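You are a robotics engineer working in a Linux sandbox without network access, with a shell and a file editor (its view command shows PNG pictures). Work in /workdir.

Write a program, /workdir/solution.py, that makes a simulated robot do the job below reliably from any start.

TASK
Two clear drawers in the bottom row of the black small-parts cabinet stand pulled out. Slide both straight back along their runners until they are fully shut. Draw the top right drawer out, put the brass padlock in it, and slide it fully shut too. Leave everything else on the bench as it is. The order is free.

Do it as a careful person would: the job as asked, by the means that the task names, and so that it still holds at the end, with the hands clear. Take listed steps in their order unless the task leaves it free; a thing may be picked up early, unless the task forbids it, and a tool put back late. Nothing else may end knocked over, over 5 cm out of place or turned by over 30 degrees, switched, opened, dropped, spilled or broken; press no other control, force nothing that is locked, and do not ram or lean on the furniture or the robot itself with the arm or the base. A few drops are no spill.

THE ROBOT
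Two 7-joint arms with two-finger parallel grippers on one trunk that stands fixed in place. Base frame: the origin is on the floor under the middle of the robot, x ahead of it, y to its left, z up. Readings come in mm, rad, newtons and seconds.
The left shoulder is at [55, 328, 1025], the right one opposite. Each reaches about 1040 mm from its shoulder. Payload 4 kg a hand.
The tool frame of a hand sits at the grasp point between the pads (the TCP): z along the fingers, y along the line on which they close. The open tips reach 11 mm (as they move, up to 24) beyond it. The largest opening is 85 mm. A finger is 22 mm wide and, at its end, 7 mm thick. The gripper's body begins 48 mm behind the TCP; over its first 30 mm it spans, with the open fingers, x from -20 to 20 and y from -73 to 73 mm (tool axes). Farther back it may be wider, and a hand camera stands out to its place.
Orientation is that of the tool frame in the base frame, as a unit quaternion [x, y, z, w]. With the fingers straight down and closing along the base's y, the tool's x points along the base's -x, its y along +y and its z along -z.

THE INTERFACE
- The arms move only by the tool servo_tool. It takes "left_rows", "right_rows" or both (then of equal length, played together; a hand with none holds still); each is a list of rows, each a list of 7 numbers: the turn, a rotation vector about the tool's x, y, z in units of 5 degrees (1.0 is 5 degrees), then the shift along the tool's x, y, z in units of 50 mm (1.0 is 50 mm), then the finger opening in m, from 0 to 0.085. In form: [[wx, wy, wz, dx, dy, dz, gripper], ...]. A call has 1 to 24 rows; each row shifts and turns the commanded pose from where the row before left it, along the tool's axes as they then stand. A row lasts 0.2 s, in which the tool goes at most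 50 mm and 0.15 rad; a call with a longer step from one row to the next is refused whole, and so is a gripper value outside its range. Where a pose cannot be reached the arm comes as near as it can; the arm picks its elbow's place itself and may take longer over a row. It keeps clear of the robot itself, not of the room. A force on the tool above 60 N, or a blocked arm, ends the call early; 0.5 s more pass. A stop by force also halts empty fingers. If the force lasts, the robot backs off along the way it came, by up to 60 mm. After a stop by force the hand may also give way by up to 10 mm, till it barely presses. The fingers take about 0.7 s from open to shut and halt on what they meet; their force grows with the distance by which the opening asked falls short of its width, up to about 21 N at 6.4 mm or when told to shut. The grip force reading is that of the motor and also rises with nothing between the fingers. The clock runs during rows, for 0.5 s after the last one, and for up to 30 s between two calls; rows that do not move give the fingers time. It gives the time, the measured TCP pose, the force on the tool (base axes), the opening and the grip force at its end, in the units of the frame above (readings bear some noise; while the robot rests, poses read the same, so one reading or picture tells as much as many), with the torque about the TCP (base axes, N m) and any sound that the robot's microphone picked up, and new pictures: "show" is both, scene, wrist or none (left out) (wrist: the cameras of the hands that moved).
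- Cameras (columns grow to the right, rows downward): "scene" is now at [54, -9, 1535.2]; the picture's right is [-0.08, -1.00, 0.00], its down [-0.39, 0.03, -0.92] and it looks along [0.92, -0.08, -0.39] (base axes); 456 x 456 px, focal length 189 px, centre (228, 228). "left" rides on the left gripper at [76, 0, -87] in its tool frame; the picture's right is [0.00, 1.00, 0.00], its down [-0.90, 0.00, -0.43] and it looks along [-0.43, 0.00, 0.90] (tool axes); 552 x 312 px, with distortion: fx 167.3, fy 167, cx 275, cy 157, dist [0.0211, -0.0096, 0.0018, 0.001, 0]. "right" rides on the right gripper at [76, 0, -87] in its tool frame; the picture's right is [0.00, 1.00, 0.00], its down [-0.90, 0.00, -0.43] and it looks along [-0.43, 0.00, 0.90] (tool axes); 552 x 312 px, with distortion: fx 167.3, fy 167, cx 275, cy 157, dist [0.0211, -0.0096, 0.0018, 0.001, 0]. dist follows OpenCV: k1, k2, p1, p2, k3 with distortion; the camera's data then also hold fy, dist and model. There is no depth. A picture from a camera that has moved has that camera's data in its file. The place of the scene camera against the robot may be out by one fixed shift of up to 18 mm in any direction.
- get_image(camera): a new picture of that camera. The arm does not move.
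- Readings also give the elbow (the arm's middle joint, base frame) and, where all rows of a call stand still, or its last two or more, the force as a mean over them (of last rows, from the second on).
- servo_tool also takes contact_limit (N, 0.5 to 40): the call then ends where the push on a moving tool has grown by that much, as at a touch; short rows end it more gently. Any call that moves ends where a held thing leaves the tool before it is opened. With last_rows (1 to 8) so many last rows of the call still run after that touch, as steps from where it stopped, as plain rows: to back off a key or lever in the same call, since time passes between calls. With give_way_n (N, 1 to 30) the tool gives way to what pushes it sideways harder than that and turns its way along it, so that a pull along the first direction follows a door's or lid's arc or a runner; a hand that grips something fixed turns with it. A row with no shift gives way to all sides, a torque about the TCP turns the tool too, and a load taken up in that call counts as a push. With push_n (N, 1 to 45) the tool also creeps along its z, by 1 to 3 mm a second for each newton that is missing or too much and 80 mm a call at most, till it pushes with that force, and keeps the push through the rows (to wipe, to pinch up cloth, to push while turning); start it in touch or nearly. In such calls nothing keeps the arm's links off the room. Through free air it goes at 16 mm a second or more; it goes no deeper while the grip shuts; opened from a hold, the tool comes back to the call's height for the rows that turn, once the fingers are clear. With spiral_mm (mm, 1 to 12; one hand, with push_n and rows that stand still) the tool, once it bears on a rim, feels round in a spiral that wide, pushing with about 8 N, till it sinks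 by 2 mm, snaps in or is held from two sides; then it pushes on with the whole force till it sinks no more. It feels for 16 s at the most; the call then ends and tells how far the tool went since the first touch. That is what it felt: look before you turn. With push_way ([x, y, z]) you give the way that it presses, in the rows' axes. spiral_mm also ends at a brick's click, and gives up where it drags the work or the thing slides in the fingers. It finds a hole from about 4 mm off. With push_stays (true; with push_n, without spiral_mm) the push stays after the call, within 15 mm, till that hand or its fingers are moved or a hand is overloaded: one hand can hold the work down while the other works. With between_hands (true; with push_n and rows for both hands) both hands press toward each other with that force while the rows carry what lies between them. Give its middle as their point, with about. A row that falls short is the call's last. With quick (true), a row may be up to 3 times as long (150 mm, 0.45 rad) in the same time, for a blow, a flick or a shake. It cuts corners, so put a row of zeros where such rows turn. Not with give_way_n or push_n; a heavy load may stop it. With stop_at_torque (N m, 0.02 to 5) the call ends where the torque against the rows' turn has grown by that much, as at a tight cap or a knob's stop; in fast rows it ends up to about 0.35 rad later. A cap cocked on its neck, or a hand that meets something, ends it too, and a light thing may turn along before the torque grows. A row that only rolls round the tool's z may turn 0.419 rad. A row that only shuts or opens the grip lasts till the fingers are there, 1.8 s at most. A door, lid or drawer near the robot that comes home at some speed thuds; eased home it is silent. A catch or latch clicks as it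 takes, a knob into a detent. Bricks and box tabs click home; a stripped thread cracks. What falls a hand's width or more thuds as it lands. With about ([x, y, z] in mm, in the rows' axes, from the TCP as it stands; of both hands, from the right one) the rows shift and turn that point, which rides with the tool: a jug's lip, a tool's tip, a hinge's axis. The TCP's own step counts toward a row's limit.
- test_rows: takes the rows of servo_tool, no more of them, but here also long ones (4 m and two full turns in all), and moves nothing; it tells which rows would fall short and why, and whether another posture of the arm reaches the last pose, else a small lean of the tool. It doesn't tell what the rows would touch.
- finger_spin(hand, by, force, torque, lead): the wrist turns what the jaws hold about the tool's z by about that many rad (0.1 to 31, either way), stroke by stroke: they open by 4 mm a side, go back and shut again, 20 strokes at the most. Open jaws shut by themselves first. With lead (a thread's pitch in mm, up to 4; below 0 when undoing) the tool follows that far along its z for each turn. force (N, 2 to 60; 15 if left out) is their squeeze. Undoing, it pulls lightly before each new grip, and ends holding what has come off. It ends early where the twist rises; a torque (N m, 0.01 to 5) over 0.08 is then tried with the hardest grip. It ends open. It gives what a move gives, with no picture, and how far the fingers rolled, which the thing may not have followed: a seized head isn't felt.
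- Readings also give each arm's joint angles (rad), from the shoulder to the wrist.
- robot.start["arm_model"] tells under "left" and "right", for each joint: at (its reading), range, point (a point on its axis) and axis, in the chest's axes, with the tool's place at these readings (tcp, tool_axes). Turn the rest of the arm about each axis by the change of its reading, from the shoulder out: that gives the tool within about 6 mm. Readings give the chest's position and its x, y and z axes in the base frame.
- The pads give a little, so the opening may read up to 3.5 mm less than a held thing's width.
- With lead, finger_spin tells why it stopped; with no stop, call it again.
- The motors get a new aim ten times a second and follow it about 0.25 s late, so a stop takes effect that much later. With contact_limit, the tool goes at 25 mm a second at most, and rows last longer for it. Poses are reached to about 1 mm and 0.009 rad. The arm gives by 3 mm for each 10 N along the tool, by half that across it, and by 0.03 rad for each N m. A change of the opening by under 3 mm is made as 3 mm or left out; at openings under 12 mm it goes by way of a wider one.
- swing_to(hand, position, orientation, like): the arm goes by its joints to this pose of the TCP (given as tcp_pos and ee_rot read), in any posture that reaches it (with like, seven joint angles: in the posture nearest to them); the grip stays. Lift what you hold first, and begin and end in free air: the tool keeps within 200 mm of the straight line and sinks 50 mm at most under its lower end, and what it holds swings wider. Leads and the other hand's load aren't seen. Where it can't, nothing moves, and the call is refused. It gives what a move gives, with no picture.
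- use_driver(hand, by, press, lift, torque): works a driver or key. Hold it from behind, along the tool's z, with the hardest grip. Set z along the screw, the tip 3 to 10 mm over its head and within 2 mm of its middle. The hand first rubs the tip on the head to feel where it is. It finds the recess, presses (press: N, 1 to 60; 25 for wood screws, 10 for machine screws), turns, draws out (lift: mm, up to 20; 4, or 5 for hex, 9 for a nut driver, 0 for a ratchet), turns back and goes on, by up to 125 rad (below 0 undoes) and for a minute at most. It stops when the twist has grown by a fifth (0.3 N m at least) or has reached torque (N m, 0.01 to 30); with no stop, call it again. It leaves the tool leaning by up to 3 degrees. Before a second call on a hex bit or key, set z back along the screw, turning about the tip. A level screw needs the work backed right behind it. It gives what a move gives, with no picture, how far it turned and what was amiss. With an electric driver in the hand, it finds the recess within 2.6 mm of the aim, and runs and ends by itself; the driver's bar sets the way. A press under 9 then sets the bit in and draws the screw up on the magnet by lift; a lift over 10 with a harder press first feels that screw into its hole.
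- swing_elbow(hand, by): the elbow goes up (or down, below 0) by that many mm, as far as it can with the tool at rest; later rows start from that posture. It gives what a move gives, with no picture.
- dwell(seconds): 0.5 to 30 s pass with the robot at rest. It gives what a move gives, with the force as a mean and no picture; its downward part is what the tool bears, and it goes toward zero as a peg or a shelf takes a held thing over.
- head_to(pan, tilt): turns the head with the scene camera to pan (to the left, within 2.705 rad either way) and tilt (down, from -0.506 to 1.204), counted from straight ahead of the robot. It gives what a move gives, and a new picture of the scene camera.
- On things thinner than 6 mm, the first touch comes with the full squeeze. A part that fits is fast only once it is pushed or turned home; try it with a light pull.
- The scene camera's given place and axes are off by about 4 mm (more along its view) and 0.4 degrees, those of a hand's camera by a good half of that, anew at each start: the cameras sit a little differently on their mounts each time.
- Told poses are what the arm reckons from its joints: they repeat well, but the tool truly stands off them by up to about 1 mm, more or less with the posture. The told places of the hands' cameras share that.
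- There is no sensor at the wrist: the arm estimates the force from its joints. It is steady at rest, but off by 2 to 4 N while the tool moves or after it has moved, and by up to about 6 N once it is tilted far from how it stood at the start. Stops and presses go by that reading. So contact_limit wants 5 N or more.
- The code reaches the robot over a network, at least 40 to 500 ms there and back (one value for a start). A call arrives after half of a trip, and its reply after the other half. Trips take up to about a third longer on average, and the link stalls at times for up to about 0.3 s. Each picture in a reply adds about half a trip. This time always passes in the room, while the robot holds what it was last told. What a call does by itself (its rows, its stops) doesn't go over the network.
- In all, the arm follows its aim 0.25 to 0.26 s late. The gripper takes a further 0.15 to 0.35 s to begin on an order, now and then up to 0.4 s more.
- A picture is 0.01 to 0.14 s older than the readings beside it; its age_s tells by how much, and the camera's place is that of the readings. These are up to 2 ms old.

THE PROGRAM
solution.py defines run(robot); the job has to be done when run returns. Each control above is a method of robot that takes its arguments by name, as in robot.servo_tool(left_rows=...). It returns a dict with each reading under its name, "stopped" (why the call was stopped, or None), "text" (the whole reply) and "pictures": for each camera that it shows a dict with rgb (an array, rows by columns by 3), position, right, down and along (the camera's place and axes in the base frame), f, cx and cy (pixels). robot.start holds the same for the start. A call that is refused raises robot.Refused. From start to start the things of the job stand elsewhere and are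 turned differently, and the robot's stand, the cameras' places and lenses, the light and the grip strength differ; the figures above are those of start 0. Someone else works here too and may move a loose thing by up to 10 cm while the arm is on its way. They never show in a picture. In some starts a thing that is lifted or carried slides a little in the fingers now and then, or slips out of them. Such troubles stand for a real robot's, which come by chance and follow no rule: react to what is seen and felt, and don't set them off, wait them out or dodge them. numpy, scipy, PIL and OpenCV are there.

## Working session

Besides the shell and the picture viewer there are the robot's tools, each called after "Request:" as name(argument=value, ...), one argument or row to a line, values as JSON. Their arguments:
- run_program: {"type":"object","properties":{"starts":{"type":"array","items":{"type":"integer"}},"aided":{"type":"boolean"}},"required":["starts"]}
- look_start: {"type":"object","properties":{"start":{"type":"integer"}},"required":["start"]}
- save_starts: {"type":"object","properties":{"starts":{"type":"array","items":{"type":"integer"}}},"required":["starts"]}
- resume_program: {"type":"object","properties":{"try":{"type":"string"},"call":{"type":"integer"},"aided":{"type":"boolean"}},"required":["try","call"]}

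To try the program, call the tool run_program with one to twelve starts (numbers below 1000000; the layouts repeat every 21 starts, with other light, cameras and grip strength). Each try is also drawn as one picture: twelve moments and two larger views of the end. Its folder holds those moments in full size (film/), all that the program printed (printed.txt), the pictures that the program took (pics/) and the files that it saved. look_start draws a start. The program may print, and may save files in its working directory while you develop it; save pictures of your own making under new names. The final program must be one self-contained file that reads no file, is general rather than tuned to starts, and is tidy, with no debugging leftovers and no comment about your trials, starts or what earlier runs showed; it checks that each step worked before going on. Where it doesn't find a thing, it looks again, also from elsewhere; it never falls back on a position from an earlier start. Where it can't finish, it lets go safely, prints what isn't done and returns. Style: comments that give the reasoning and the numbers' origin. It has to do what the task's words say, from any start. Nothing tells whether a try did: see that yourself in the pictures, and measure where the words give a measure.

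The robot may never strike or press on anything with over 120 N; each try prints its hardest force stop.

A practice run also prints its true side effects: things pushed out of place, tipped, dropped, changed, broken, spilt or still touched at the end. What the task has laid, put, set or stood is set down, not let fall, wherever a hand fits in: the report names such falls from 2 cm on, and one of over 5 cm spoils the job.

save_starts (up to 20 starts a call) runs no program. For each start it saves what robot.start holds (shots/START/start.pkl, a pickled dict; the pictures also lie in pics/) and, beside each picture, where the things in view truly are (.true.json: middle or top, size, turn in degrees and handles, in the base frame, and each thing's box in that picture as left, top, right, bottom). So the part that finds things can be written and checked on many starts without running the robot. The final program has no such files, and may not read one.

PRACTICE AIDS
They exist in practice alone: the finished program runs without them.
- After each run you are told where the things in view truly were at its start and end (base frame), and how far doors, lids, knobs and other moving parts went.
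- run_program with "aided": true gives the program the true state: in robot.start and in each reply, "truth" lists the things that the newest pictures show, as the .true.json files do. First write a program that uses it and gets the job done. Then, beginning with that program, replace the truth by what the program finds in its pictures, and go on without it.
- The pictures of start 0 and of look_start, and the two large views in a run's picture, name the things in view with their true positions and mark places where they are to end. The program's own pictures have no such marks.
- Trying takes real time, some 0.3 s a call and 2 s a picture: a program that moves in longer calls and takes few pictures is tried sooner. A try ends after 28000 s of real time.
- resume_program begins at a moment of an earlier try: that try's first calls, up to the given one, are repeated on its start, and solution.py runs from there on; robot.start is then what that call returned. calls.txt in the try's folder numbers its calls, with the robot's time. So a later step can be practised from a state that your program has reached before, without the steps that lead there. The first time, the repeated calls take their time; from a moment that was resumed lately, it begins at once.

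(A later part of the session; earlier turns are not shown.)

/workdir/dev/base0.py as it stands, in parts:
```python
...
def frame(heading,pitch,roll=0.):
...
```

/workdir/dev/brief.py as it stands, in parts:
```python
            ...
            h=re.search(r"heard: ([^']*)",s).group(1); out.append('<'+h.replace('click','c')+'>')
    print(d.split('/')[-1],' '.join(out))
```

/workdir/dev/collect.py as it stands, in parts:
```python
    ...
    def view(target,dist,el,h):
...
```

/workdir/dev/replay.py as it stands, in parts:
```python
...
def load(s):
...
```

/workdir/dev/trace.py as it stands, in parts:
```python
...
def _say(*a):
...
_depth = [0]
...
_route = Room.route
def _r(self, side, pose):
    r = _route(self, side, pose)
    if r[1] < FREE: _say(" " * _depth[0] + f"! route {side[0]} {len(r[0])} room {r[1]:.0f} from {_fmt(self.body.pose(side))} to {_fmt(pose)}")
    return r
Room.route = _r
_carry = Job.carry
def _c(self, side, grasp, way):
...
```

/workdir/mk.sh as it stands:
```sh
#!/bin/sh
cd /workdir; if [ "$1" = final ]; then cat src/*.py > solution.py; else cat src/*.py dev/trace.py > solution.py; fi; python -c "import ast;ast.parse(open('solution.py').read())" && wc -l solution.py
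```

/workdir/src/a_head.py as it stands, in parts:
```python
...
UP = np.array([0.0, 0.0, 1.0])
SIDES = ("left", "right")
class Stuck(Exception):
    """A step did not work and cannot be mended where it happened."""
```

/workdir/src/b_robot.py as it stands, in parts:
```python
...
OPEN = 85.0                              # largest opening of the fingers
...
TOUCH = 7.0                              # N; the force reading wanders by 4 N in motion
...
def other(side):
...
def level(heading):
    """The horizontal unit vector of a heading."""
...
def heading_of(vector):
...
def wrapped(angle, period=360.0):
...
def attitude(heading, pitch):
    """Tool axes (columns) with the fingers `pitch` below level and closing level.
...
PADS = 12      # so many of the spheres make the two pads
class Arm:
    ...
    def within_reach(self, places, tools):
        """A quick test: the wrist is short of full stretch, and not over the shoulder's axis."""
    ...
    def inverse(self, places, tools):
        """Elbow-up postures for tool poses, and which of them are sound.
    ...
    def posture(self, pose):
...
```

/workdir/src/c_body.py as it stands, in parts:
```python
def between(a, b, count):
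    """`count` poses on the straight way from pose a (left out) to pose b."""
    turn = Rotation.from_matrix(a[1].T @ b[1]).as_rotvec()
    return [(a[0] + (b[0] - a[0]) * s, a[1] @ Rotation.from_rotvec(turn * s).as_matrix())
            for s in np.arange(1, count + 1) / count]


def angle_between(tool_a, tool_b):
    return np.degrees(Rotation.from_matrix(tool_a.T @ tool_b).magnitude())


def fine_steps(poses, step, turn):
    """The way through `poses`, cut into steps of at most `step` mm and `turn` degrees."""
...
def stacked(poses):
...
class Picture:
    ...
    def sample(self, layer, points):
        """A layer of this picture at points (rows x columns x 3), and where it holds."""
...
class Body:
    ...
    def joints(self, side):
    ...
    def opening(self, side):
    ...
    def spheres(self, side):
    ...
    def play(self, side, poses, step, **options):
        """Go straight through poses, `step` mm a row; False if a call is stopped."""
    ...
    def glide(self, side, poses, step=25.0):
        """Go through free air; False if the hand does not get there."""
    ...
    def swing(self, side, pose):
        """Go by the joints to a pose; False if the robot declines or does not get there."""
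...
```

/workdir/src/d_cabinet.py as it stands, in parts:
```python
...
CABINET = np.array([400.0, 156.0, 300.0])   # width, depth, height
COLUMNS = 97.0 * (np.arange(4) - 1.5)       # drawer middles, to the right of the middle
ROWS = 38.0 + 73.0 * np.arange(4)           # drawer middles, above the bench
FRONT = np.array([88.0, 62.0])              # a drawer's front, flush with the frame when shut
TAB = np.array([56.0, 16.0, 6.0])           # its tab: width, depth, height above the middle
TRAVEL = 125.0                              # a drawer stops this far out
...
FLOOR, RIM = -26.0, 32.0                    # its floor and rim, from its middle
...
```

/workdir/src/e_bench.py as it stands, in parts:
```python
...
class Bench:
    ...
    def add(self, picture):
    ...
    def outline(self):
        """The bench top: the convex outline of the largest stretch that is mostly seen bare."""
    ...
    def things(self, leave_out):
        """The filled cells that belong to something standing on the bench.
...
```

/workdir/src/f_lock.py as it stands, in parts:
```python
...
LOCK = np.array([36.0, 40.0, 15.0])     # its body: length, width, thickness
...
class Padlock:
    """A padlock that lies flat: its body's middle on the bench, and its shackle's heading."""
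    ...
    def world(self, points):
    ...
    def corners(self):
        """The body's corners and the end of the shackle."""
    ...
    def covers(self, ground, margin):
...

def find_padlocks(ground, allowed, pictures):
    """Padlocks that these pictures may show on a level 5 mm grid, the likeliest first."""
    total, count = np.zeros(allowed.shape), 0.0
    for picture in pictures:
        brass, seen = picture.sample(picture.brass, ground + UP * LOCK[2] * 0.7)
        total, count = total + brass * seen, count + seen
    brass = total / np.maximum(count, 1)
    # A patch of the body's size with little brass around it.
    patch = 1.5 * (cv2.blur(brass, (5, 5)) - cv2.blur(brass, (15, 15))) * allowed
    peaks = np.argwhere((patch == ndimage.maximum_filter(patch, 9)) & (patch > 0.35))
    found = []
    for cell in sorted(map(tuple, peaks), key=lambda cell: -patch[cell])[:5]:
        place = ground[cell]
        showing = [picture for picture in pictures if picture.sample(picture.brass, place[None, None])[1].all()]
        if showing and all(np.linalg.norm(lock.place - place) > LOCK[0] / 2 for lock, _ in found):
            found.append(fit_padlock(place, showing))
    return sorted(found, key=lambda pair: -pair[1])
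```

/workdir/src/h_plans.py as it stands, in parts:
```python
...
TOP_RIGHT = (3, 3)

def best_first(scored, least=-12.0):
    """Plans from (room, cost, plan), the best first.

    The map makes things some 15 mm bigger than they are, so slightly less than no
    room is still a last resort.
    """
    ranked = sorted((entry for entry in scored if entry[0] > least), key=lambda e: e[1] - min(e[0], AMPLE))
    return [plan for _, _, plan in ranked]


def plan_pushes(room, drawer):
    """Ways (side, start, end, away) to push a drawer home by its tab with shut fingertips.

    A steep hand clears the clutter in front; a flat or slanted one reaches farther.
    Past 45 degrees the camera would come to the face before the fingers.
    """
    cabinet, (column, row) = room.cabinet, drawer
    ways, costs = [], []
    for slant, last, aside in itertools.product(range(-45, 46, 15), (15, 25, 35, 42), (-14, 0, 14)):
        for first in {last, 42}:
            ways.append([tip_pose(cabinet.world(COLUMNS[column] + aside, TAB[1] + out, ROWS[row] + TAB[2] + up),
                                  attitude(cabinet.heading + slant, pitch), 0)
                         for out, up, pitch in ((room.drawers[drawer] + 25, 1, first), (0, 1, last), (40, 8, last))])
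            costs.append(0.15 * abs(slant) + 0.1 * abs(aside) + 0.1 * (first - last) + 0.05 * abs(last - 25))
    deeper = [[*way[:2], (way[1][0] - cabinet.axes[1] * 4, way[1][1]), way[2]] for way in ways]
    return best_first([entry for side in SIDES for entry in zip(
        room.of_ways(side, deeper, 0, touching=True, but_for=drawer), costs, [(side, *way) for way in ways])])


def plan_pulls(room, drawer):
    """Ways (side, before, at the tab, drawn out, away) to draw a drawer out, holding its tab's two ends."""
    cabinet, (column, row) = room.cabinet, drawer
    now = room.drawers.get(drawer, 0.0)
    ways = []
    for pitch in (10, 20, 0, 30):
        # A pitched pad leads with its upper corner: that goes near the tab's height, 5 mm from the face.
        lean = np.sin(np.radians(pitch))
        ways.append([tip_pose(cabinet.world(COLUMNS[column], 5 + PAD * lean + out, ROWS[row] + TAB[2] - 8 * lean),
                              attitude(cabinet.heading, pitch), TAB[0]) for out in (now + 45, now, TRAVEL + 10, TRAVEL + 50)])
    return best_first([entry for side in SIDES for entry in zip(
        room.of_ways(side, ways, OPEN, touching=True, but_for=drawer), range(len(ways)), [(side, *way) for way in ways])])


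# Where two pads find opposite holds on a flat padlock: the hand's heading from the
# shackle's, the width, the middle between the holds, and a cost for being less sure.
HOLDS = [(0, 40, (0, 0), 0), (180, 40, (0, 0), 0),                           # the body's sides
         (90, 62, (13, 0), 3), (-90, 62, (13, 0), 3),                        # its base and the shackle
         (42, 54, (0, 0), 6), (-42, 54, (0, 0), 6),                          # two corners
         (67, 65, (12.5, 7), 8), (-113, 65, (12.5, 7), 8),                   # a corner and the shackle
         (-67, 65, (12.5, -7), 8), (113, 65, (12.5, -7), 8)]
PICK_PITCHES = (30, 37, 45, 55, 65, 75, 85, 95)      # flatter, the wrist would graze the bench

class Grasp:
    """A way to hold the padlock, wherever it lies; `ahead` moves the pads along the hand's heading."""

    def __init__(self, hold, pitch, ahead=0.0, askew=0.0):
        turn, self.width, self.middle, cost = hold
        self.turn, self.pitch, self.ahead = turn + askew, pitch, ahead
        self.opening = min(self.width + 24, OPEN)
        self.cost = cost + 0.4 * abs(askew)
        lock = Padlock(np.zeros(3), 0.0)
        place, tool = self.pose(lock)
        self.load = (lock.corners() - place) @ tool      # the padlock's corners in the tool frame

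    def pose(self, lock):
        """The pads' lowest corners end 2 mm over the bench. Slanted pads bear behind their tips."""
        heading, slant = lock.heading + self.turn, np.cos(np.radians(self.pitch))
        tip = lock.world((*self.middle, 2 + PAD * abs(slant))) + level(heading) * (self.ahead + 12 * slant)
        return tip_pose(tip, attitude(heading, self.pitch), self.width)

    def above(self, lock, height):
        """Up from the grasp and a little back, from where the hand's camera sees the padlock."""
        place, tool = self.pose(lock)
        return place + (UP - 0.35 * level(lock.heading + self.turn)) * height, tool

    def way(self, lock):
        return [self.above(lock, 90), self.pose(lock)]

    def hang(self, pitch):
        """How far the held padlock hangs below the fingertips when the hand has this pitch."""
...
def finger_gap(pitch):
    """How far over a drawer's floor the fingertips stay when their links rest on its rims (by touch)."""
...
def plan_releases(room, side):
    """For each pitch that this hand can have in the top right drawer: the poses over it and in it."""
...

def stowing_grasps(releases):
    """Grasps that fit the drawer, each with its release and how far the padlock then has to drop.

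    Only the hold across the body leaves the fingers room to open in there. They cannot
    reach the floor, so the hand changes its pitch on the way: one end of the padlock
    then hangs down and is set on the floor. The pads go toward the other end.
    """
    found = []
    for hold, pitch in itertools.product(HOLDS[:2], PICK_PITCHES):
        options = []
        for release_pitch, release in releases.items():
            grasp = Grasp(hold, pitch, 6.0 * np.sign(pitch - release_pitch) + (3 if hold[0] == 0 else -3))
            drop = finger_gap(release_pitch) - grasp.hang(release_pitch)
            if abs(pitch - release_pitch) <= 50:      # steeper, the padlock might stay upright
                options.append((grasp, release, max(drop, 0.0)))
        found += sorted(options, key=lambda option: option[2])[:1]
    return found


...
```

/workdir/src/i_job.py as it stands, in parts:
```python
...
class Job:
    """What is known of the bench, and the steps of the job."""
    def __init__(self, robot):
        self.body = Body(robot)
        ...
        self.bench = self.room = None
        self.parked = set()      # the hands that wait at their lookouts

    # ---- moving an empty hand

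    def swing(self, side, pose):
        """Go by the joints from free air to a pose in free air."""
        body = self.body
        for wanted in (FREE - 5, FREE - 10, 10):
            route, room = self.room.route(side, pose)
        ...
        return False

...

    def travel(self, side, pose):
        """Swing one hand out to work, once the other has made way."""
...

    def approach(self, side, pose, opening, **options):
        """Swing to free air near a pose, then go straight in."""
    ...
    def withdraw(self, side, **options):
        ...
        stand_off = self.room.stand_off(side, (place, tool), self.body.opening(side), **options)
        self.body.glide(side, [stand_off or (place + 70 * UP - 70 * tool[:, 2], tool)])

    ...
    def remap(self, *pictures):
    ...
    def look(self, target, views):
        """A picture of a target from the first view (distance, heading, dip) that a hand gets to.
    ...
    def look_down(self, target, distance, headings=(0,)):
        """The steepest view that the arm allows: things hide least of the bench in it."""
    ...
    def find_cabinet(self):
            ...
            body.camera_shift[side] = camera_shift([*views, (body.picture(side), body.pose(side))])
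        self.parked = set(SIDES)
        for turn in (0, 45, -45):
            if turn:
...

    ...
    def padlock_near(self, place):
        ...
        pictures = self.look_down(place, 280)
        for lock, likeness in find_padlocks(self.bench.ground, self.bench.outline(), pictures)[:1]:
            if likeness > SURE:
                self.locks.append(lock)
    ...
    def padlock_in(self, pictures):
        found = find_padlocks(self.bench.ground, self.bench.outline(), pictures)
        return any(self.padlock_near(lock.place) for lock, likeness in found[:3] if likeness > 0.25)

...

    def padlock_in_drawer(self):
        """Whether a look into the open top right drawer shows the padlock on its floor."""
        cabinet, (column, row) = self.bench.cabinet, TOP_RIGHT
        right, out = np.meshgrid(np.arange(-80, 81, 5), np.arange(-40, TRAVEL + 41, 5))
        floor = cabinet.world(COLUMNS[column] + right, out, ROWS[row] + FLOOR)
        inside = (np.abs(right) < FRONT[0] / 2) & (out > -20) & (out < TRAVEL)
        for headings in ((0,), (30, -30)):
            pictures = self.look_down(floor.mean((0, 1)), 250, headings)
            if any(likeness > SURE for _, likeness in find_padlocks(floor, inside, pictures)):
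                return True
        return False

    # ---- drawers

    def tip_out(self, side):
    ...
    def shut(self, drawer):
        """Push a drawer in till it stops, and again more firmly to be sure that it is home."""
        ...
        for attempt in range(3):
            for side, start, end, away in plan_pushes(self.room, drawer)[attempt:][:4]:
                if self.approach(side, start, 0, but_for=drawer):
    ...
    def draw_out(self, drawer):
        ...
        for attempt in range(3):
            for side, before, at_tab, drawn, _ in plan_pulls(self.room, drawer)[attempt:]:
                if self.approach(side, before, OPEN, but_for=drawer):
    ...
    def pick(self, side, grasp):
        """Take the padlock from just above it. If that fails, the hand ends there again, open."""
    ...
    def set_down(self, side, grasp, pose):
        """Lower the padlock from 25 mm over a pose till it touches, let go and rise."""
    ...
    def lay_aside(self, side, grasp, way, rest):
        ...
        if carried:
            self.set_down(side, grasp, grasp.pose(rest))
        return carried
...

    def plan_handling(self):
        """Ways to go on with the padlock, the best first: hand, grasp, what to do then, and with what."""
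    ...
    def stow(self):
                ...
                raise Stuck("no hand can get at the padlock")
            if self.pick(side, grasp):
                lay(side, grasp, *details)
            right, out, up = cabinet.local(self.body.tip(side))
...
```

View /workdir/view/m.png

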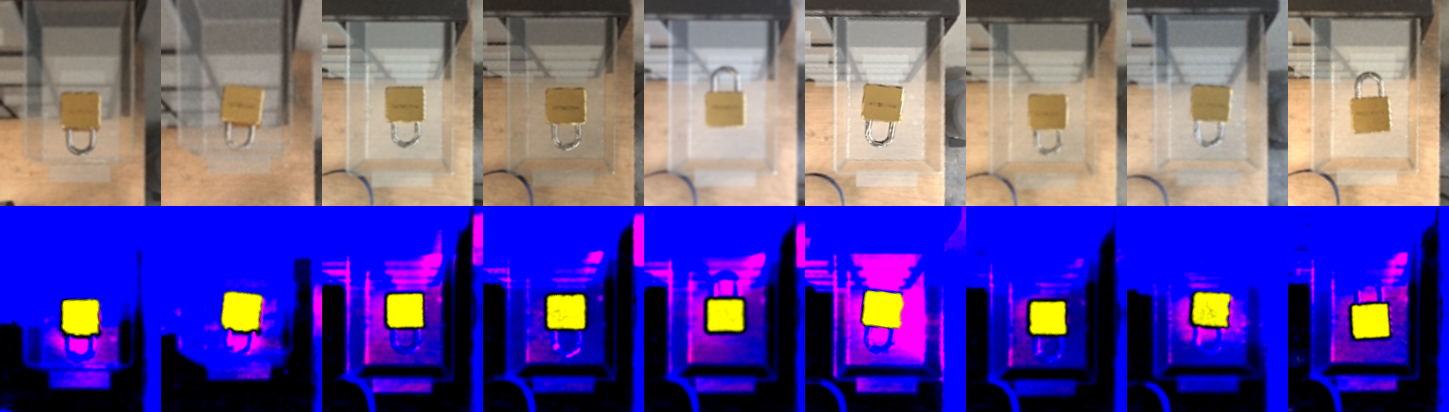

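```bash
cd /workdir && cat > dev/ed.py <<'EOF'
def sub(f,a,b):
    s=open(f).read(); assert s.count(a)==1,(f,a,s.count(a)); open(f,'w').write(s.replace(a,b))
def cut(f,a,b,new):
    s=open(f).read(); i=s.index(a); k=s.index(b,i) if b else len(s); open(f,'w').write(s[:i]+new+s[k:])
EOF
python - <<'EOF'
exec(open('dev/ed.py').read())
cut('src/c_body.py','    turn = Rotation.from_matrix(a[1].T @ b[1]).as_rotvec()\n','def angle_between','''    parts = np.arange(1, count + 1)[:, None] / count
    turns = Rotation.from_rotvec(parts * Rotation.from_matrix(a[1].T @ b[1]).as_rotvec())
    return list(zip(a[0] + parts * (b[0] - a[0]), a[1] @ turns.as_matrix()))


''')
sub('src/c_body.py','''    return np.degrees(Rotation.from_matrix(tool_a.T @ tool_b).magnitude())''','''    return np.degrees(np.arccos(np.clip((np.sum(tool_a * tool_b) - 1) / 2, -1, 1)))''')
# restore the finder's simple signature
sub('src/f_lock.py','''def find_padlocks(ground, allowed, pictures):
    """Padlocks that these pictures may show on a level 5 mm grid, the likeliest first."""
    total, count = np.zeros(allowed.shape), 0.0''','''def find_padlocks(bench, pictures):
    """Padlocks that these pictures may show on the bench, the likeliest first."""
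    total, count = np.zeros(bench.SHAPE[:2]), 0.0''')
sub('src/f_lock.py','picture.brass, ground + UP','picture.brass, bench.ground + UP')
sub('src/f_lock.py','* allowed','* bench.outline()')
sub('src/f_lock.py','place = ground[cell]','place = bench.ground[cell]')
EOF
cat > src/g_room.py <<'EOF'


# --------------------------------------------------------- room for the arms

FREE = 35.0      # room that a swing by the joints wants, as its path is only known roughly
AMPLE = 20.0     # more room than this makes a straight move no safer

# Both are above all that a workbench carries. From its lookout a hand sees what lies
# ahead; parked beside its shoulder, it lets the other arm reach across.
LOOKOUT = {side: (np.array([430.0, 300.0 * sign, 1370.0]), attitude(0, 30)) for side, sign in zip(SIDES, (1, -1))}
PARKED = {side: (np.array([380.0, 520.0 * sign, 1400.0]), attitude(25 * sign, 30)) for side, sign in zip(SIDES, (1, -1))}


def tightness(room):
    """What it costs to have so little room, in the units of all costs below.

    The map makes things some 15 mm bigger than they are, so slightly less than no
    room is still a last resort.
    """
    return np.where(room > -12, np.maximum(AMPLE - room, 0) ** 2 / 15, np.inf)


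def cheapest(plans):
    """The feasible ones of plans that begin with their cost, the cheapest first."""
    return sorted((plan for plan in plans if np.isfinite(plan[0])), key=lambda plan: plan[0])


class Room:
    """How much room an arm has from the cabinet, the bench, its clutter and the other arm."""

    def __init__(self, body, bench, drawers, locks):
        self.body, self.bench, self.cabinet = body, bench, bench.cabinet
        self.drawers = drawers            # (column, row): how far it stands out
        # Where the padlock lies or lay is no obstacle; 12 mm is what it hides in a slanted view.
        self.things = bench.things(np.any([lock.covers(bench.ground, 12) for lock in locks], 0))
        self.distance = ndimage.distance_transform_edt(~self.things) * bench.CELL
        self.open_ground = ndimage.distance_transform_edt(bench.outline() & ~self.things.any(2)) * bench.CELL
        self.parked = {}                  # a few big spheres round each parked arm
        for side, arm in body.arms.items():
            centres, radii = arm.spheres(arm.posture(PARKED[side])[None], OPEN)
            self.parked[side] = [*zip(centres[0, -20::2], radii[-20::2] + 20), (PARKED[side][0], 130.0)]

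    def boxes(self, but_for):
        """Opposite corners, in the cabinet's frame, of everything firm."""
        half, depth, height = CABINET * (0.5, 1, 1)
        boxes = [((-half, -depth, 0), (half, 0, height)),
                 ((-half, -depth, 0), (half, -50, height + 45)),          # what may lie on top
                 ((-5e3, -5e3, -5e3), (5e3, -depth, 5e3))]                # the wall
        boxes += [((COLUMNS[0] - TAB[0] / 2, 0, row + TAB[2] - 2), (COLUMNS[3] + TAB[0] / 2, TAB[1], row + TAB[2] + 2))
                  for row in ROWS]
        boxes += [((COLUMNS[column] - FRONT[0] / 2, 0, ROWS[row] - RIM),
                   (COLUMNS[column] + FRONT[0] / 2, out + TAB[1], ROWS[row] + RIM))
                  for (column, row), out in self.drawers.items() if (column, row) != but_for]
        return np.array(boxes, float)

    def cells(self, local):
        """The map's nearest cells to points in the cabinet's frame, and how far off they are."""
        cells = (local - self.bench.LOW) / self.bench.CELL
        inside = np.clip(np.round(cells), 0, np.array(self.bench.SHAPE) - 1).astype(int)
        return tuple(np.moveaxis(inside, -1, 0)), np.linalg.norm(cells - inside, axis=-1) * self.bench.CELL

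    def of_postures(self, side, postures, opening, pose=None, touching=False, but_for=None, load=None):
        """The room in each posture; far below zero where something firm is in the way.

        With `touching` the pads may meet firm things; else the hand also keeps above
        the padlock, wherever that is. `load` holds points in the tool frame.
        """
        centres, radii = self.body.arms[side].spheres(postures, opening, pose)
        if load is not None:
            centres = np.concatenate([pose[0][:, None] + load @ pose[1].transpose(0, 2, 1), centres], 1)
            radii = np.r_[np.full(len(load), 3.0), radii]
        local = self.cabinet.local(centres)
        firm = local[..., 2] - (0 if touching else 2 * LOCK[2])            # the bench top
        for low, high in self.boxes(but_for):
            firm = np.minimum(firm, np.linalg.norm(local - np.clip(local, low, high), axis=2))
        for centre, radius in self.parked[other(side)]:
            firm = np.minimum(firm, np.linalg.norm(centres - centre, axis=2) - radius)
        firm = np.minimum(firm, np.hypot(centres[..., 0], centres[..., 1]) - 150)      # the trunk
        skipped = (PADS + (0 if load is None else len(load))) * touching
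        firm = (firm - radii)[:, skipped:].min(1)
        cells, beyond = self.cells(local)
        loose = (np.hypot(self.distance[cells], beyond) - radii).min(1)
        # Firm things are known to 3 mm and the clutter only roughly, hence the 10 mm in their favour.
        return np.where(firm < 3, firm - 100, np.minimum(loose, firm + 10))

    def of_ways(self, side, ways, opening, **options):
        """The least room along each way (poses joined by straight moves); minus infinity if out of reach."""
        arm = self.body.arms[side]
        rooms = np.full(len(ways), -np.inf)
        hopeful = [i for i, way in enumerate(ways) if arm.within_reach(*stacked(way)).all()]
        if hopeful:
            fine = [fine_steps(ways[i], 25.0, 10.0) for i in hopeful]
            pose = stacked([step for way in fine for step in way])
            postures, sound = arm.inverse(*pose)
            room = np.where(sound & arm.within_reach(*pose),
                            self.of_postures(side, postures, opening, pose, **options), -np.inf)
            rooms[hopeful] = np.minimum.reduceat(room, np.cumsum([0] + [len(way) for way in fine[:-1]]))
        return rooms

    def stand_off(self, side, pose, opening, free=FREE + 5, **options):
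        """The nearest pose with so much free air and a good straight way to this one, or None."""
        place, tool = pose
        back = level(heading_of(tool[:, 1]) - 90)
        out = self.cabinet.axes[1]
        # A flatter hand reaches higher, so some of the poses also raise the fingers.
        flatter = tool @ Rotation.from_rotvec([0, 25, 0], degrees=True).as_matrix()
        ends = [(place + distance * way / np.linalg.norm(way), end_tool)
                for end_tool in (tool, flatter) for distance in (1, 50, 100, 150, 210)
                for way in (UP, UP + 0.5 * back, UP + 0.5 * out, -tool[:, 2], out)]
        ways = [[fine_steps([pose, end], 15.0, 5.0)[1], end] for end in ends]      # the pose itself is given
        costs = tightness(self.of_ways(side, ways, opening, touching=True, **options)) + 0.05 * np.arange(len(ends))
        costs[self.of_ways(side, [[end] for end in ends], opening) < free] = np.inf
        return ends[np.argmin(costs)] if np.isfinite(costs.min()) else None

    def route(self, side, pose, direct):
        """The poses by which to swing to this one, and the room on that route.

        If the plain swing is tight, it may go over its two ends or by the lookout.
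        """
        body, arm = self.body, self.body.arms[side]
        ends = []
        for place, tool in (body.pose(side), pose):
            raised = (place + UP * 120, attitude(heading_of(tool[:, 1]) + 90, 35))
            ends.append([[], [raised]] if self.of_ways(side, [[raised]], OPEN)[0] > FREE else [[]])
        best = ([], -np.inf)
        for via, first, last in itertools.product([[]] * direct + [[LOOKOUT[side]]], *ends):
            route = [*first, *via, *last, pose]
            postures = [body.joints(side), *map(arm.posture, route)]
            path = np.vstack([np.linspace(a, b, 25) for a, b in zip(postures, postures[1:])])
            rooms = self.of_postures(side, path, body.opening(side))
            # A tight start is not held against a route that only gains room from there.
            room = rooms[rooms < np.maximum.accumulate(rooms) - 2].min(initial=rooms[-1])
            best = max(best, (route, room), key=lambda pair: pair[1])
            if room > FREE:
                break
        return best

    def hazard(self, way):
        """What it costs that a slip on this way would come from high up, over things or near the edge."""
        places = stacked(way)[0]
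        local = self.cabinet.local(np.vstack([np.linspace(a, b, 1 + int(np.linalg.norm(b - a) / 15), endpoint=False)
                                              for a, b in zip(places, places[1:])]))
        scatter = 30 + 0.2 * local[:, 2]      # the padlock's half length, and its bounce
        near = np.clip(1 - self.open_ground[self.cells(local)[0][:2]] / scatter, 0, 1)
        return 0.4 * np.sum(near + local[:, 2] / 1000)
EOF
python - <<'EOF'
exec(open('dev/ed.py').read())
f='src/h_plans.py'
cut(f,'def best_first','def plan_pushes','')
sub(f,'"""Ways (side, start, end, away) to push','"""Plans (cost, side, start, end, away) to push')
cut(f,'    return best_first([entry for side in SIDES for entry in zip(\n        room.of_ways(side, deeper','def plan_pulls','''    return cheapest((cost, side, *way) for side in SIDES for way, cost in zip(
        ways, costs + tightness(room.of_ways(side, deeper, 0, touching=True, but_for=drawer))))


''')
sub(f,'"""Ways (side, before, at the tab, drawn out, away) to draw a drawer out, holding its tab\'s two ends."""','"""Plans (cost, side, before, at the tab, drawn out, away) to draw a drawer out by its tab\'s two ends."""')
cut(f,'    return best_first([entry for side in SIDES for entry in zip(\n        room.of_ways(side, ways, OPEN','# Where two pads','''    return cheapest((cost, side, *way) for side in SIDES for way, cost in zip(
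        ways, np.arange(len(ways)) + tightness(room.of_ways(side, ways, OPEN, touching=True, but_for=drawer))))


''')
cut(f,'class Grasp:','    def pose(self, lock):','''class Grasp:
    """A way to hold the padlock, wherever it lies.

    `ahead` moves the pads along the hand's heading. A hand may come a little `askew`
    to clear a neighbour; the padlock then turns square as the fingers close.
    """

    def __init__(self, hold, pitch, ahead=0.0, askew=0.0):
        turn, self.width, self.middle, cost = hold
        self.turn, self.pitch, self.ahead = turn + askew, pitch, ahead
        self.opening = min(self.width + 24, OPEN)
        self.cost = cost + 0.4 * abs(askew)
        self.held = Grasp(hold, pitch, ahead) if askew else self
        lock = Padlock(np.zeros(3), 0.0)
        place, tool = self.held.pose(lock)
        self.load = (lock.corners() - place) @ tool      # the padlock's corners in the tool frame

''')
cut(f,'def stowing_grasps',None,'''def stowing_grasps(room):
    """Grasps that fit the drawer: (cost, side, grasp, release), the cost being for the padlock's last drop.

    Only the hold across the body leaves the fingers room to open in there. They cannot
    reach the floor, so the hand changes its pitch on the way: one end of the padlock
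    then hangs down and is set on the floor. The pads go toward the other end.
    """
    found = []
    for side in SIDES:
        releases = plan_releases(room, side)
        for hold, pitch in itertools.product(HOLDS[:2], PICK_PITCHES):
            options = []
            for release_pitch, release in releases.items():
                grasp = Grasp(hold, pitch, 6.0 * np.sign(pitch - release_pitch) + (3 if hold[0] == 0 else -3))
                drop = max(finger_gap(release_pitch) - grasp.hang(release_pitch), 0.0)
                if abs(pitch - release_pitch) <= 50:      # steeper, the padlock might stay upright
                    options.append((0.5 * drop + 2 * max(drop - 16, 0), side, grasp, release))
            found += cheapest(options)[:1]
    return found


def plan_carry(room, side, grasp, ways):
    """The cost of the best of these ways to carry the padlock, and that way."""
    best = (np.inf, None)
    ways = cheapest((room.hazard(way), way) for way in ways)
    while ways and ways[0][0] < best[0]:
        (hazards, batch), ways = zip(*ways[:20]), ways[20:]
        costs = hazards + tightness(room.of_ways(side, batch, grasp.width, touching=True, load=grasp.load))
        best = min(best, (costs.min(), batch[np.argmin(costs)]), key=lambda pair: pair[0])
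    return best


def detours(a, b):
    """Poses halfway from a to b: on the straight line, and to either side of it."""
    place, tool = between(a, b, 2)[0]
    return [(place + aside * level(heading_of(b[0] - a[0]) + 90), tool) for aside in (0, -70, 70, -140, 140)]


def ways_to_rest(grasp, lock, rest):
    ways = []
    for height in (30, 60, 100, 140, 200):
        start, end = grasp.above(lock, height), grasp.held.above(rest, height)
        ways += [[grasp.above(lock, 25), start, via, end, grasp.held.above(rest, 25)] for via in detours(start, end)]
    return ways


def ways_to_drawer(cabinet, grasp, lock, over):
    """Across the bench to a place beside or before the open drawer, up, and over it."""
    ways = []
    for height, aside in itertools.product((45, 90, 140, 200, 270), ((-135, 20), (-200, 70), (0, 150))):
        high = (over[0] + cabinet.axes[:2].T @ aside, over[1])
        low = (high[0] - UP * (cabinet.local(high[0])[2] - height - 30), over[1])
        lifted = [grasp.above(lock, 25), grasp.above(lock, min(height, 90))]
        if height > 90:      # a steep hand does not reach that high
            lifted.append((lifted[1][0] + UP * (height - 90), attitude(lock.heading + grasp.turn, min(grasp.pitch, 60))))
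        ways += [[*lifted, via, low, high, over] for via in detours(lifted[-1], low)]
    return ways


def finish(begun, complete, most, least_more):
    """Complete begun plans, the cheapest first, till no other can win; each adds at least so much cost."""
    done = []
    for plan in cheapest(begun)[:most]:
        if done and done[0][0] < plan[0] + least_more:
            break
        done = cheapest([*done, complete(*plan)])
    return done


def plan_stowing(room, lock, grasps):
    """Plans (cost, side, grasp, way, release) that take the padlock from where it lies into the drawer."""
    def complete(cost, side, grasp, release):
        carrying, way = plan_carry(room, side, grasp, ways_to_drawer(room.cabinet, grasp, lock, release[0]))
        return cost + carrying, side, grasp, way, release

    begun = []
    for side in SIDES:
        own = [entry for entry in grasps if entry[1] == side]
        rooms = room.of_ways(side, [grasp.way(lock) for _, _, grasp, _ in own], LOCK[1] + 24, touching=True)
        begun += [(entry[0] + cost, *entry[1:]) for entry, cost in zip(own, tightness(rooms))]
    return finish(begun, complete, 4, 8)


def plan_fetching(room, lock):
    """Plans (cost, side, grasp) that pick the padlock up in any way: the best for each hand and hold."""
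    plans = []
    for side, hold in itertools.product(SIDES, HOLDS):
        grasps = [Grasp(hold, pitch, askew=askew) for pitch in PICK_PITCHES[:-1] for askew in (0, -10, 10)]
        rooms = room.of_ways(side, [grasp.way(lock) for grasp in grasps], grasps[0].opening, touching=True)
        plans += cheapest((cost + grasp.cost + 0.04 * abs(grasp.pitch - 55), side, grasp)
                          for cost, grasp in zip(tightness(rooms), grasps))[:1]
    return cheapest(plans)


def plan_rests(room, grasps):
    """Ways (cost, padlock) in which it could lie on bare wood for a hand to stow it from there."""
    bench = room.bench
    bare = ndimage.distance_transform_edt(bench.bare() & ~room.things.any(2)) * bench.CELL
    inland = ndimage.distance_transform_edt(bench.outline()) * bench.CELL
    # The padlock reaches 45 mm from its body's middle; from the edge it keeps a hand's width.
    cells = [tuple(7 * cell) for cell in np.argwhere(((bare > 45) & (inland > 80))[::7, ::7])]
    rests = [Padlock(bench.ground[cell], heading) for cell in cells for heading in range(0, 360, 20)]
    costs = np.full(len(rests), np.inf)
    for cost, side, grasp, _ in cheapest(grasps):
        # The padlock may settle a few mm off, so the hand needs reach and room to spare.
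        hopeful = np.flatnonzero(costs > cost)
        if len(hopeful):
            hopeful = hopeful[room.body.arms[side].within_reach(*stacked([grasp.above(rests[i], 130) for i in hopeful]))]
        rooms = room.of_ways(side, [[grasp.pose(rests[i])] for i in hopeful], grasp.opening, touching=True)
        costs[hopeful] = np.minimum(costs[hopeful], cost + tightness(np.where(rooms > 8, rooms - 3, -np.inf)))
    edges = np.repeat([0.08 * max(140 - inland[cell], 0) for cell in cells], 18)
    return cheapest(zip(costs, edges, rests))


def plan_moving(room, lock, grasps):
    """Plans (cost, side, grasp, way, rest) that lay the padlock where it can be stowed from."""
    def complete(_, cost, side, grasp, rest):
        carrying, way = plan_carry(room, side, grasp, ways_to_rest(grasp, lock, rest))
        stowing = plan_stowing(room, rest, grasps) if way else []
        return cost + carrying + (stowing[0][0] if stowing else np.inf), side, grasp, way, rest

    rests = plan_rests(room, grasps)
    begun = {}
    for fetching, side, grasp in plan_fetching(room, lock)[:6]:
        rooms = room.of_ways(side, [[grasp.held.pose(rest)] for _, _, rest in rests], grasp.opening, touching=True)
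        for (taking, edge, rest), setting in zip(rests, tightness(rooms - 3)):
            cost = fetching + edge + setting + 0.02 * abs(wrapped(rest.heading - lock.heading))
            guess = cost + taking + 0.01 * np.linalg.norm(rest.place - lock.place)
            patch = (side, *np.round(rest.place[:2] / 80))       # neighbours would fare alike
            if guess < begun.get(patch, [np.inf])[0]:
                begun[patch] = (guess, cost, side, grasp, rest)
    return finish(begun.values(), complete, 10, 12)
''')
f='src/i_job.py'
cut(f,'        body = self.body\n        for wanted in','    def travel','''        for attempt, wanted in enumerate((FREE - 5, FREE - 10, 10)):
            route, room = self.room.route(side, pose, direct=attempt != 1)
            if room > wanted and all(self.body.swing(side, via) for via in route):
                return True
            # A wrist that straight moves have wound up unwinds in a wide arc: gain room for it.
            higher = self.room.stand_off(side, self.body.pose(side), self.body.opening(side), FREE + 45 * (attempt + 1))
            if higher:
                self.body.glide(side, [higher])
        return False

    def park(self, side):
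        if side not in self.parked and not self.swing(side, PARKED[side]):
            raise Stuck(f"the {side} arm finds no way back")
        self.parked.add(side)

''')
sub(f,'# the hands that wait at their lookouts','# the hands that are out of the way')
sub(f,'''        self.body.glide(side, [stand_off or (place + 70 * UP - 70 * tool[:, 2], tool)])''','''        if stand_off:
            self.body.glide(side, [stand_off])
        else:       # the map shows no way, so feel one: backward and up
            self.body.play(side, [(place + 70 * UP - 70 * tool[:, 2], tool)], 10, contact_limit=TOUCH)''')
sub(f,'''        self.parked = set(SIDES)
        for turn''','''        for turn''')
sub(f,'''                self.parked = set()
                for side in SIDES:
                    body.swing''','''                self.parked.clear()
                for side in SIDES:
                    body.swing''')
sub(f,'find_padlocks(self.bench.ground, self.bench.outline(), pictures)[:1]','find_padlocks(self.bench, pictures)[:1]')
sub(f,'find_padlocks(self.bench.ground, self.bench.outline(), pictures)\n','find_padlocks(self.bench, pictures)\n')
sub(f,'for lock, likeness in found[:3] if likeness > 0.25)','for lock, likeness in found[:2] if likeness > 0.3)')
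cut(f,'    def padlock_in_drawer','    # ---- drawers','''    def padlock_in_drawer(self):
        """Whether a look into the open top right drawer shows brass on its floor.

        The plastic's sheen hides the shape, so the area decides. Even on its edge the
        padlock shows 540 sq mm; seen through the drawer, on the bench, it shows less.
        """
        column, row = TOP_RIGHT
        right, out = np.meshgrid(np.arange(-42, 43), np.arange(-15, TRAVEL))
        floor = self.bench.cabinet.world(COLUMNS[column] + right, out, ROWS[row] + FLOOR + LOCK[2])
        return any(picture.sample(picture.yellow, floor)[0].sum() > 480
                   for headings in ((0,), (30, 15), (-30, -15))
                   for picture in self.look_down(floor.mean((0, 1)), 250, headings))

''')
sub(f,'for side, start, end, away in plan_pushes','for _, side, start, end, away in plan_pushes')
sub(f,'for side, before, at_tab, drawn, _ in plan_pulls','for _, side, before, at_tab, drawn, _ in plan_pulls')
sub(f,'self.set_down(side, grasp, grasp.pose(rest))','self.set_down(side, grasp, grasp.held.pose(rest))')
cut(f,'    def plan_handling','            if self.pick(side, grasp):','''    def plan_handling(self, goes):
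        """Plans (cost, side, grasp, way, goal, step) to go on with the padlock, the best first.

        Laying it aside first costs 10, and more with each go, so that this comes to an end.
        """
        room, lock = self.room, self.locks[-1]
        grasps, extra = stowing_grasps(room), 10 + 5 * goes
        plans = [(*plan, self.lay_in_drawer) for plan in plan_stowing(room, lock, grasps)]
        if not plans or plans[0][0] > extra + 10:
            plans += [(cost + extra, *plan, self.lay_aside) for cost, *plan in plan_moving(room, lock, grasps)]
        return cheapest(plans)

    def look_around(self, place):
        """Low views from both sides pare down what the map knows only from above."""
        for sign in (1, -1):
            self.look(place, [(distance, sign * heading, dip) for dip in (30, 38, 46, 55)
                              for heading in (50, 35, 20) for distance in (360, 450)])

    def stow(self):
        """Handle the padlock, and look where it is after each go, till it lies in the open drawer."""
        cabinet, failures = self.bench.cabinet, 0
        for goes in range(10):
            before = self.locks[-1]
            fetches = plan_fetching(self.room, before)
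            if not fetches or fetches[0][0] > 8:
                self.look_around(before.place)
            plans = self.plan_handling(goes)
            for _, side, grasp, way, goal, lay in plans[failures:] + plans[:failures]:
                if self.approach(side, grasp.above(before, 90), grasp.opening):
                    break
            else:
                raise Stuck("no hand can get at the padlock")
''')
sub(f,'lay(side, grasp, *details)','lay(side, grasp, way, goal)')
f='dev/trace.py'
sub(f,'def _r(self, side, pose):\n    r = _route(self, side, pose)','def _r(self, side, pose, direct):\n    r = _route(self, side, pose, direct)')
sub(f,"_carry = Job.carry","""_ph = Job.plan_handling
def _p(self, goes):
    t = _time.process_time(); r = _ph(self, goes)
    _say(" " * _depth[0] + "!plans(" + ",".join(f"{p[0]:.0f}{p[-1].__name__[4]}" for p in r[:3]) + f";{_time.process_time()-t:.0f}s)")
    return r
Job.plan_handling = _p
_la = Job.look_around
def _l(self, place):
    a = plan_fetching(self.room, self.locks[-1]); _la(self, place); b = plan_fetching(self.room, self.locks[-1])
    _say(" " * _depth[0] + f"!around({a[0][0] if a else 999:.0f}>{b[0][0] if b else 999:.0f})")
Job.look_around = _l
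_carry = Job.carry""")
f='dev/brief.py'
sub(f,"    print(d.split('/')[-1],' '.join(out))","    t=' '.join(out).replace('shut[1,0] <c> shut[0,0] <c>','SS'); t=re.sub(r'( see\\([^)]*:0\\.[0-3].\\)| see\\(\\)){2,}',' see..',t)\n    print(d.split('/')[-1],t[:900])")
EOF
cat > dev/r3.py <<'EOF'
exec(open('dev/replay.py').read())
for s in sys.argv[1:]:
    j=load(s); K=j.bench.cabinet; j.drawers.clear(); j.drawers[3,3]=125; j.locks=j.locks[1:]+j.locks[:1]; j.remap()
    t=time.time(); P=j.plan_handling(0)
    print(s,K.local(j.locks[-1].place)[:2],round(time.time()-t),'s',[(round(float(p[0])),p[1][0],p[2].turn,p[2].pitch,(K.local(p[4].place)[:2].round().tolist(),p[4].heading) if isinstance(p[4],Padlock) else 'drawer',round(j.room.of_ways(p[1],[p[3]],p[2].width,touching=True,load=p[2].load)[0])) for p in P[:2]])
EOF
./mk.sh; (python dev/r3.py 48 49 50 51 & python dev/r3.py 52 53 55 56; wait)
```

```text
1511 solution.py
48 [-418.5  268.8] 5 s [(28, 'l', 0, 55, ([-125.0, 335.0], 300), 18), (47, 'r', 0.0, 37, 'drawer', 3)]
49 [-451.6  344.9] 4 s [(34, 'l', 180, 55, ([-160.0, 335.0], 240), 18)]
50 [-349.6  266.4] 7 s [(21, 'l', 180, 37, ([-160.0, 335.0], 140), 22), (32, 'l', 180.0, 30, 'drawer', 27)]
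51 [-526.6  224.1] 1 s [(16, 'l', 180.0, 30, 'drawer', 27)]
52 [-405.3  318.8] 4 s [(40, 'l', 80, 55, ([-230.0, 370.0], 220), 26), (49, 'l', 67, 45, ([155.0, 195.0], 300), 20)]
53 [-420.6  321.3] 1 s [(15, 'l', 0.0, 65, 'drawer', 33)]
55 [-472.4   89.2] 1 s [(10, 'l', 180.0, 55, 'drawer', 33)]
56 [-453.2  232.4] 11 s [(59, 'l', 170, 37, ([-160.0, 160.0], 140), 5), (60, 'l', 170, 37, ([-230.0, 265.0], 160), 5)]
```

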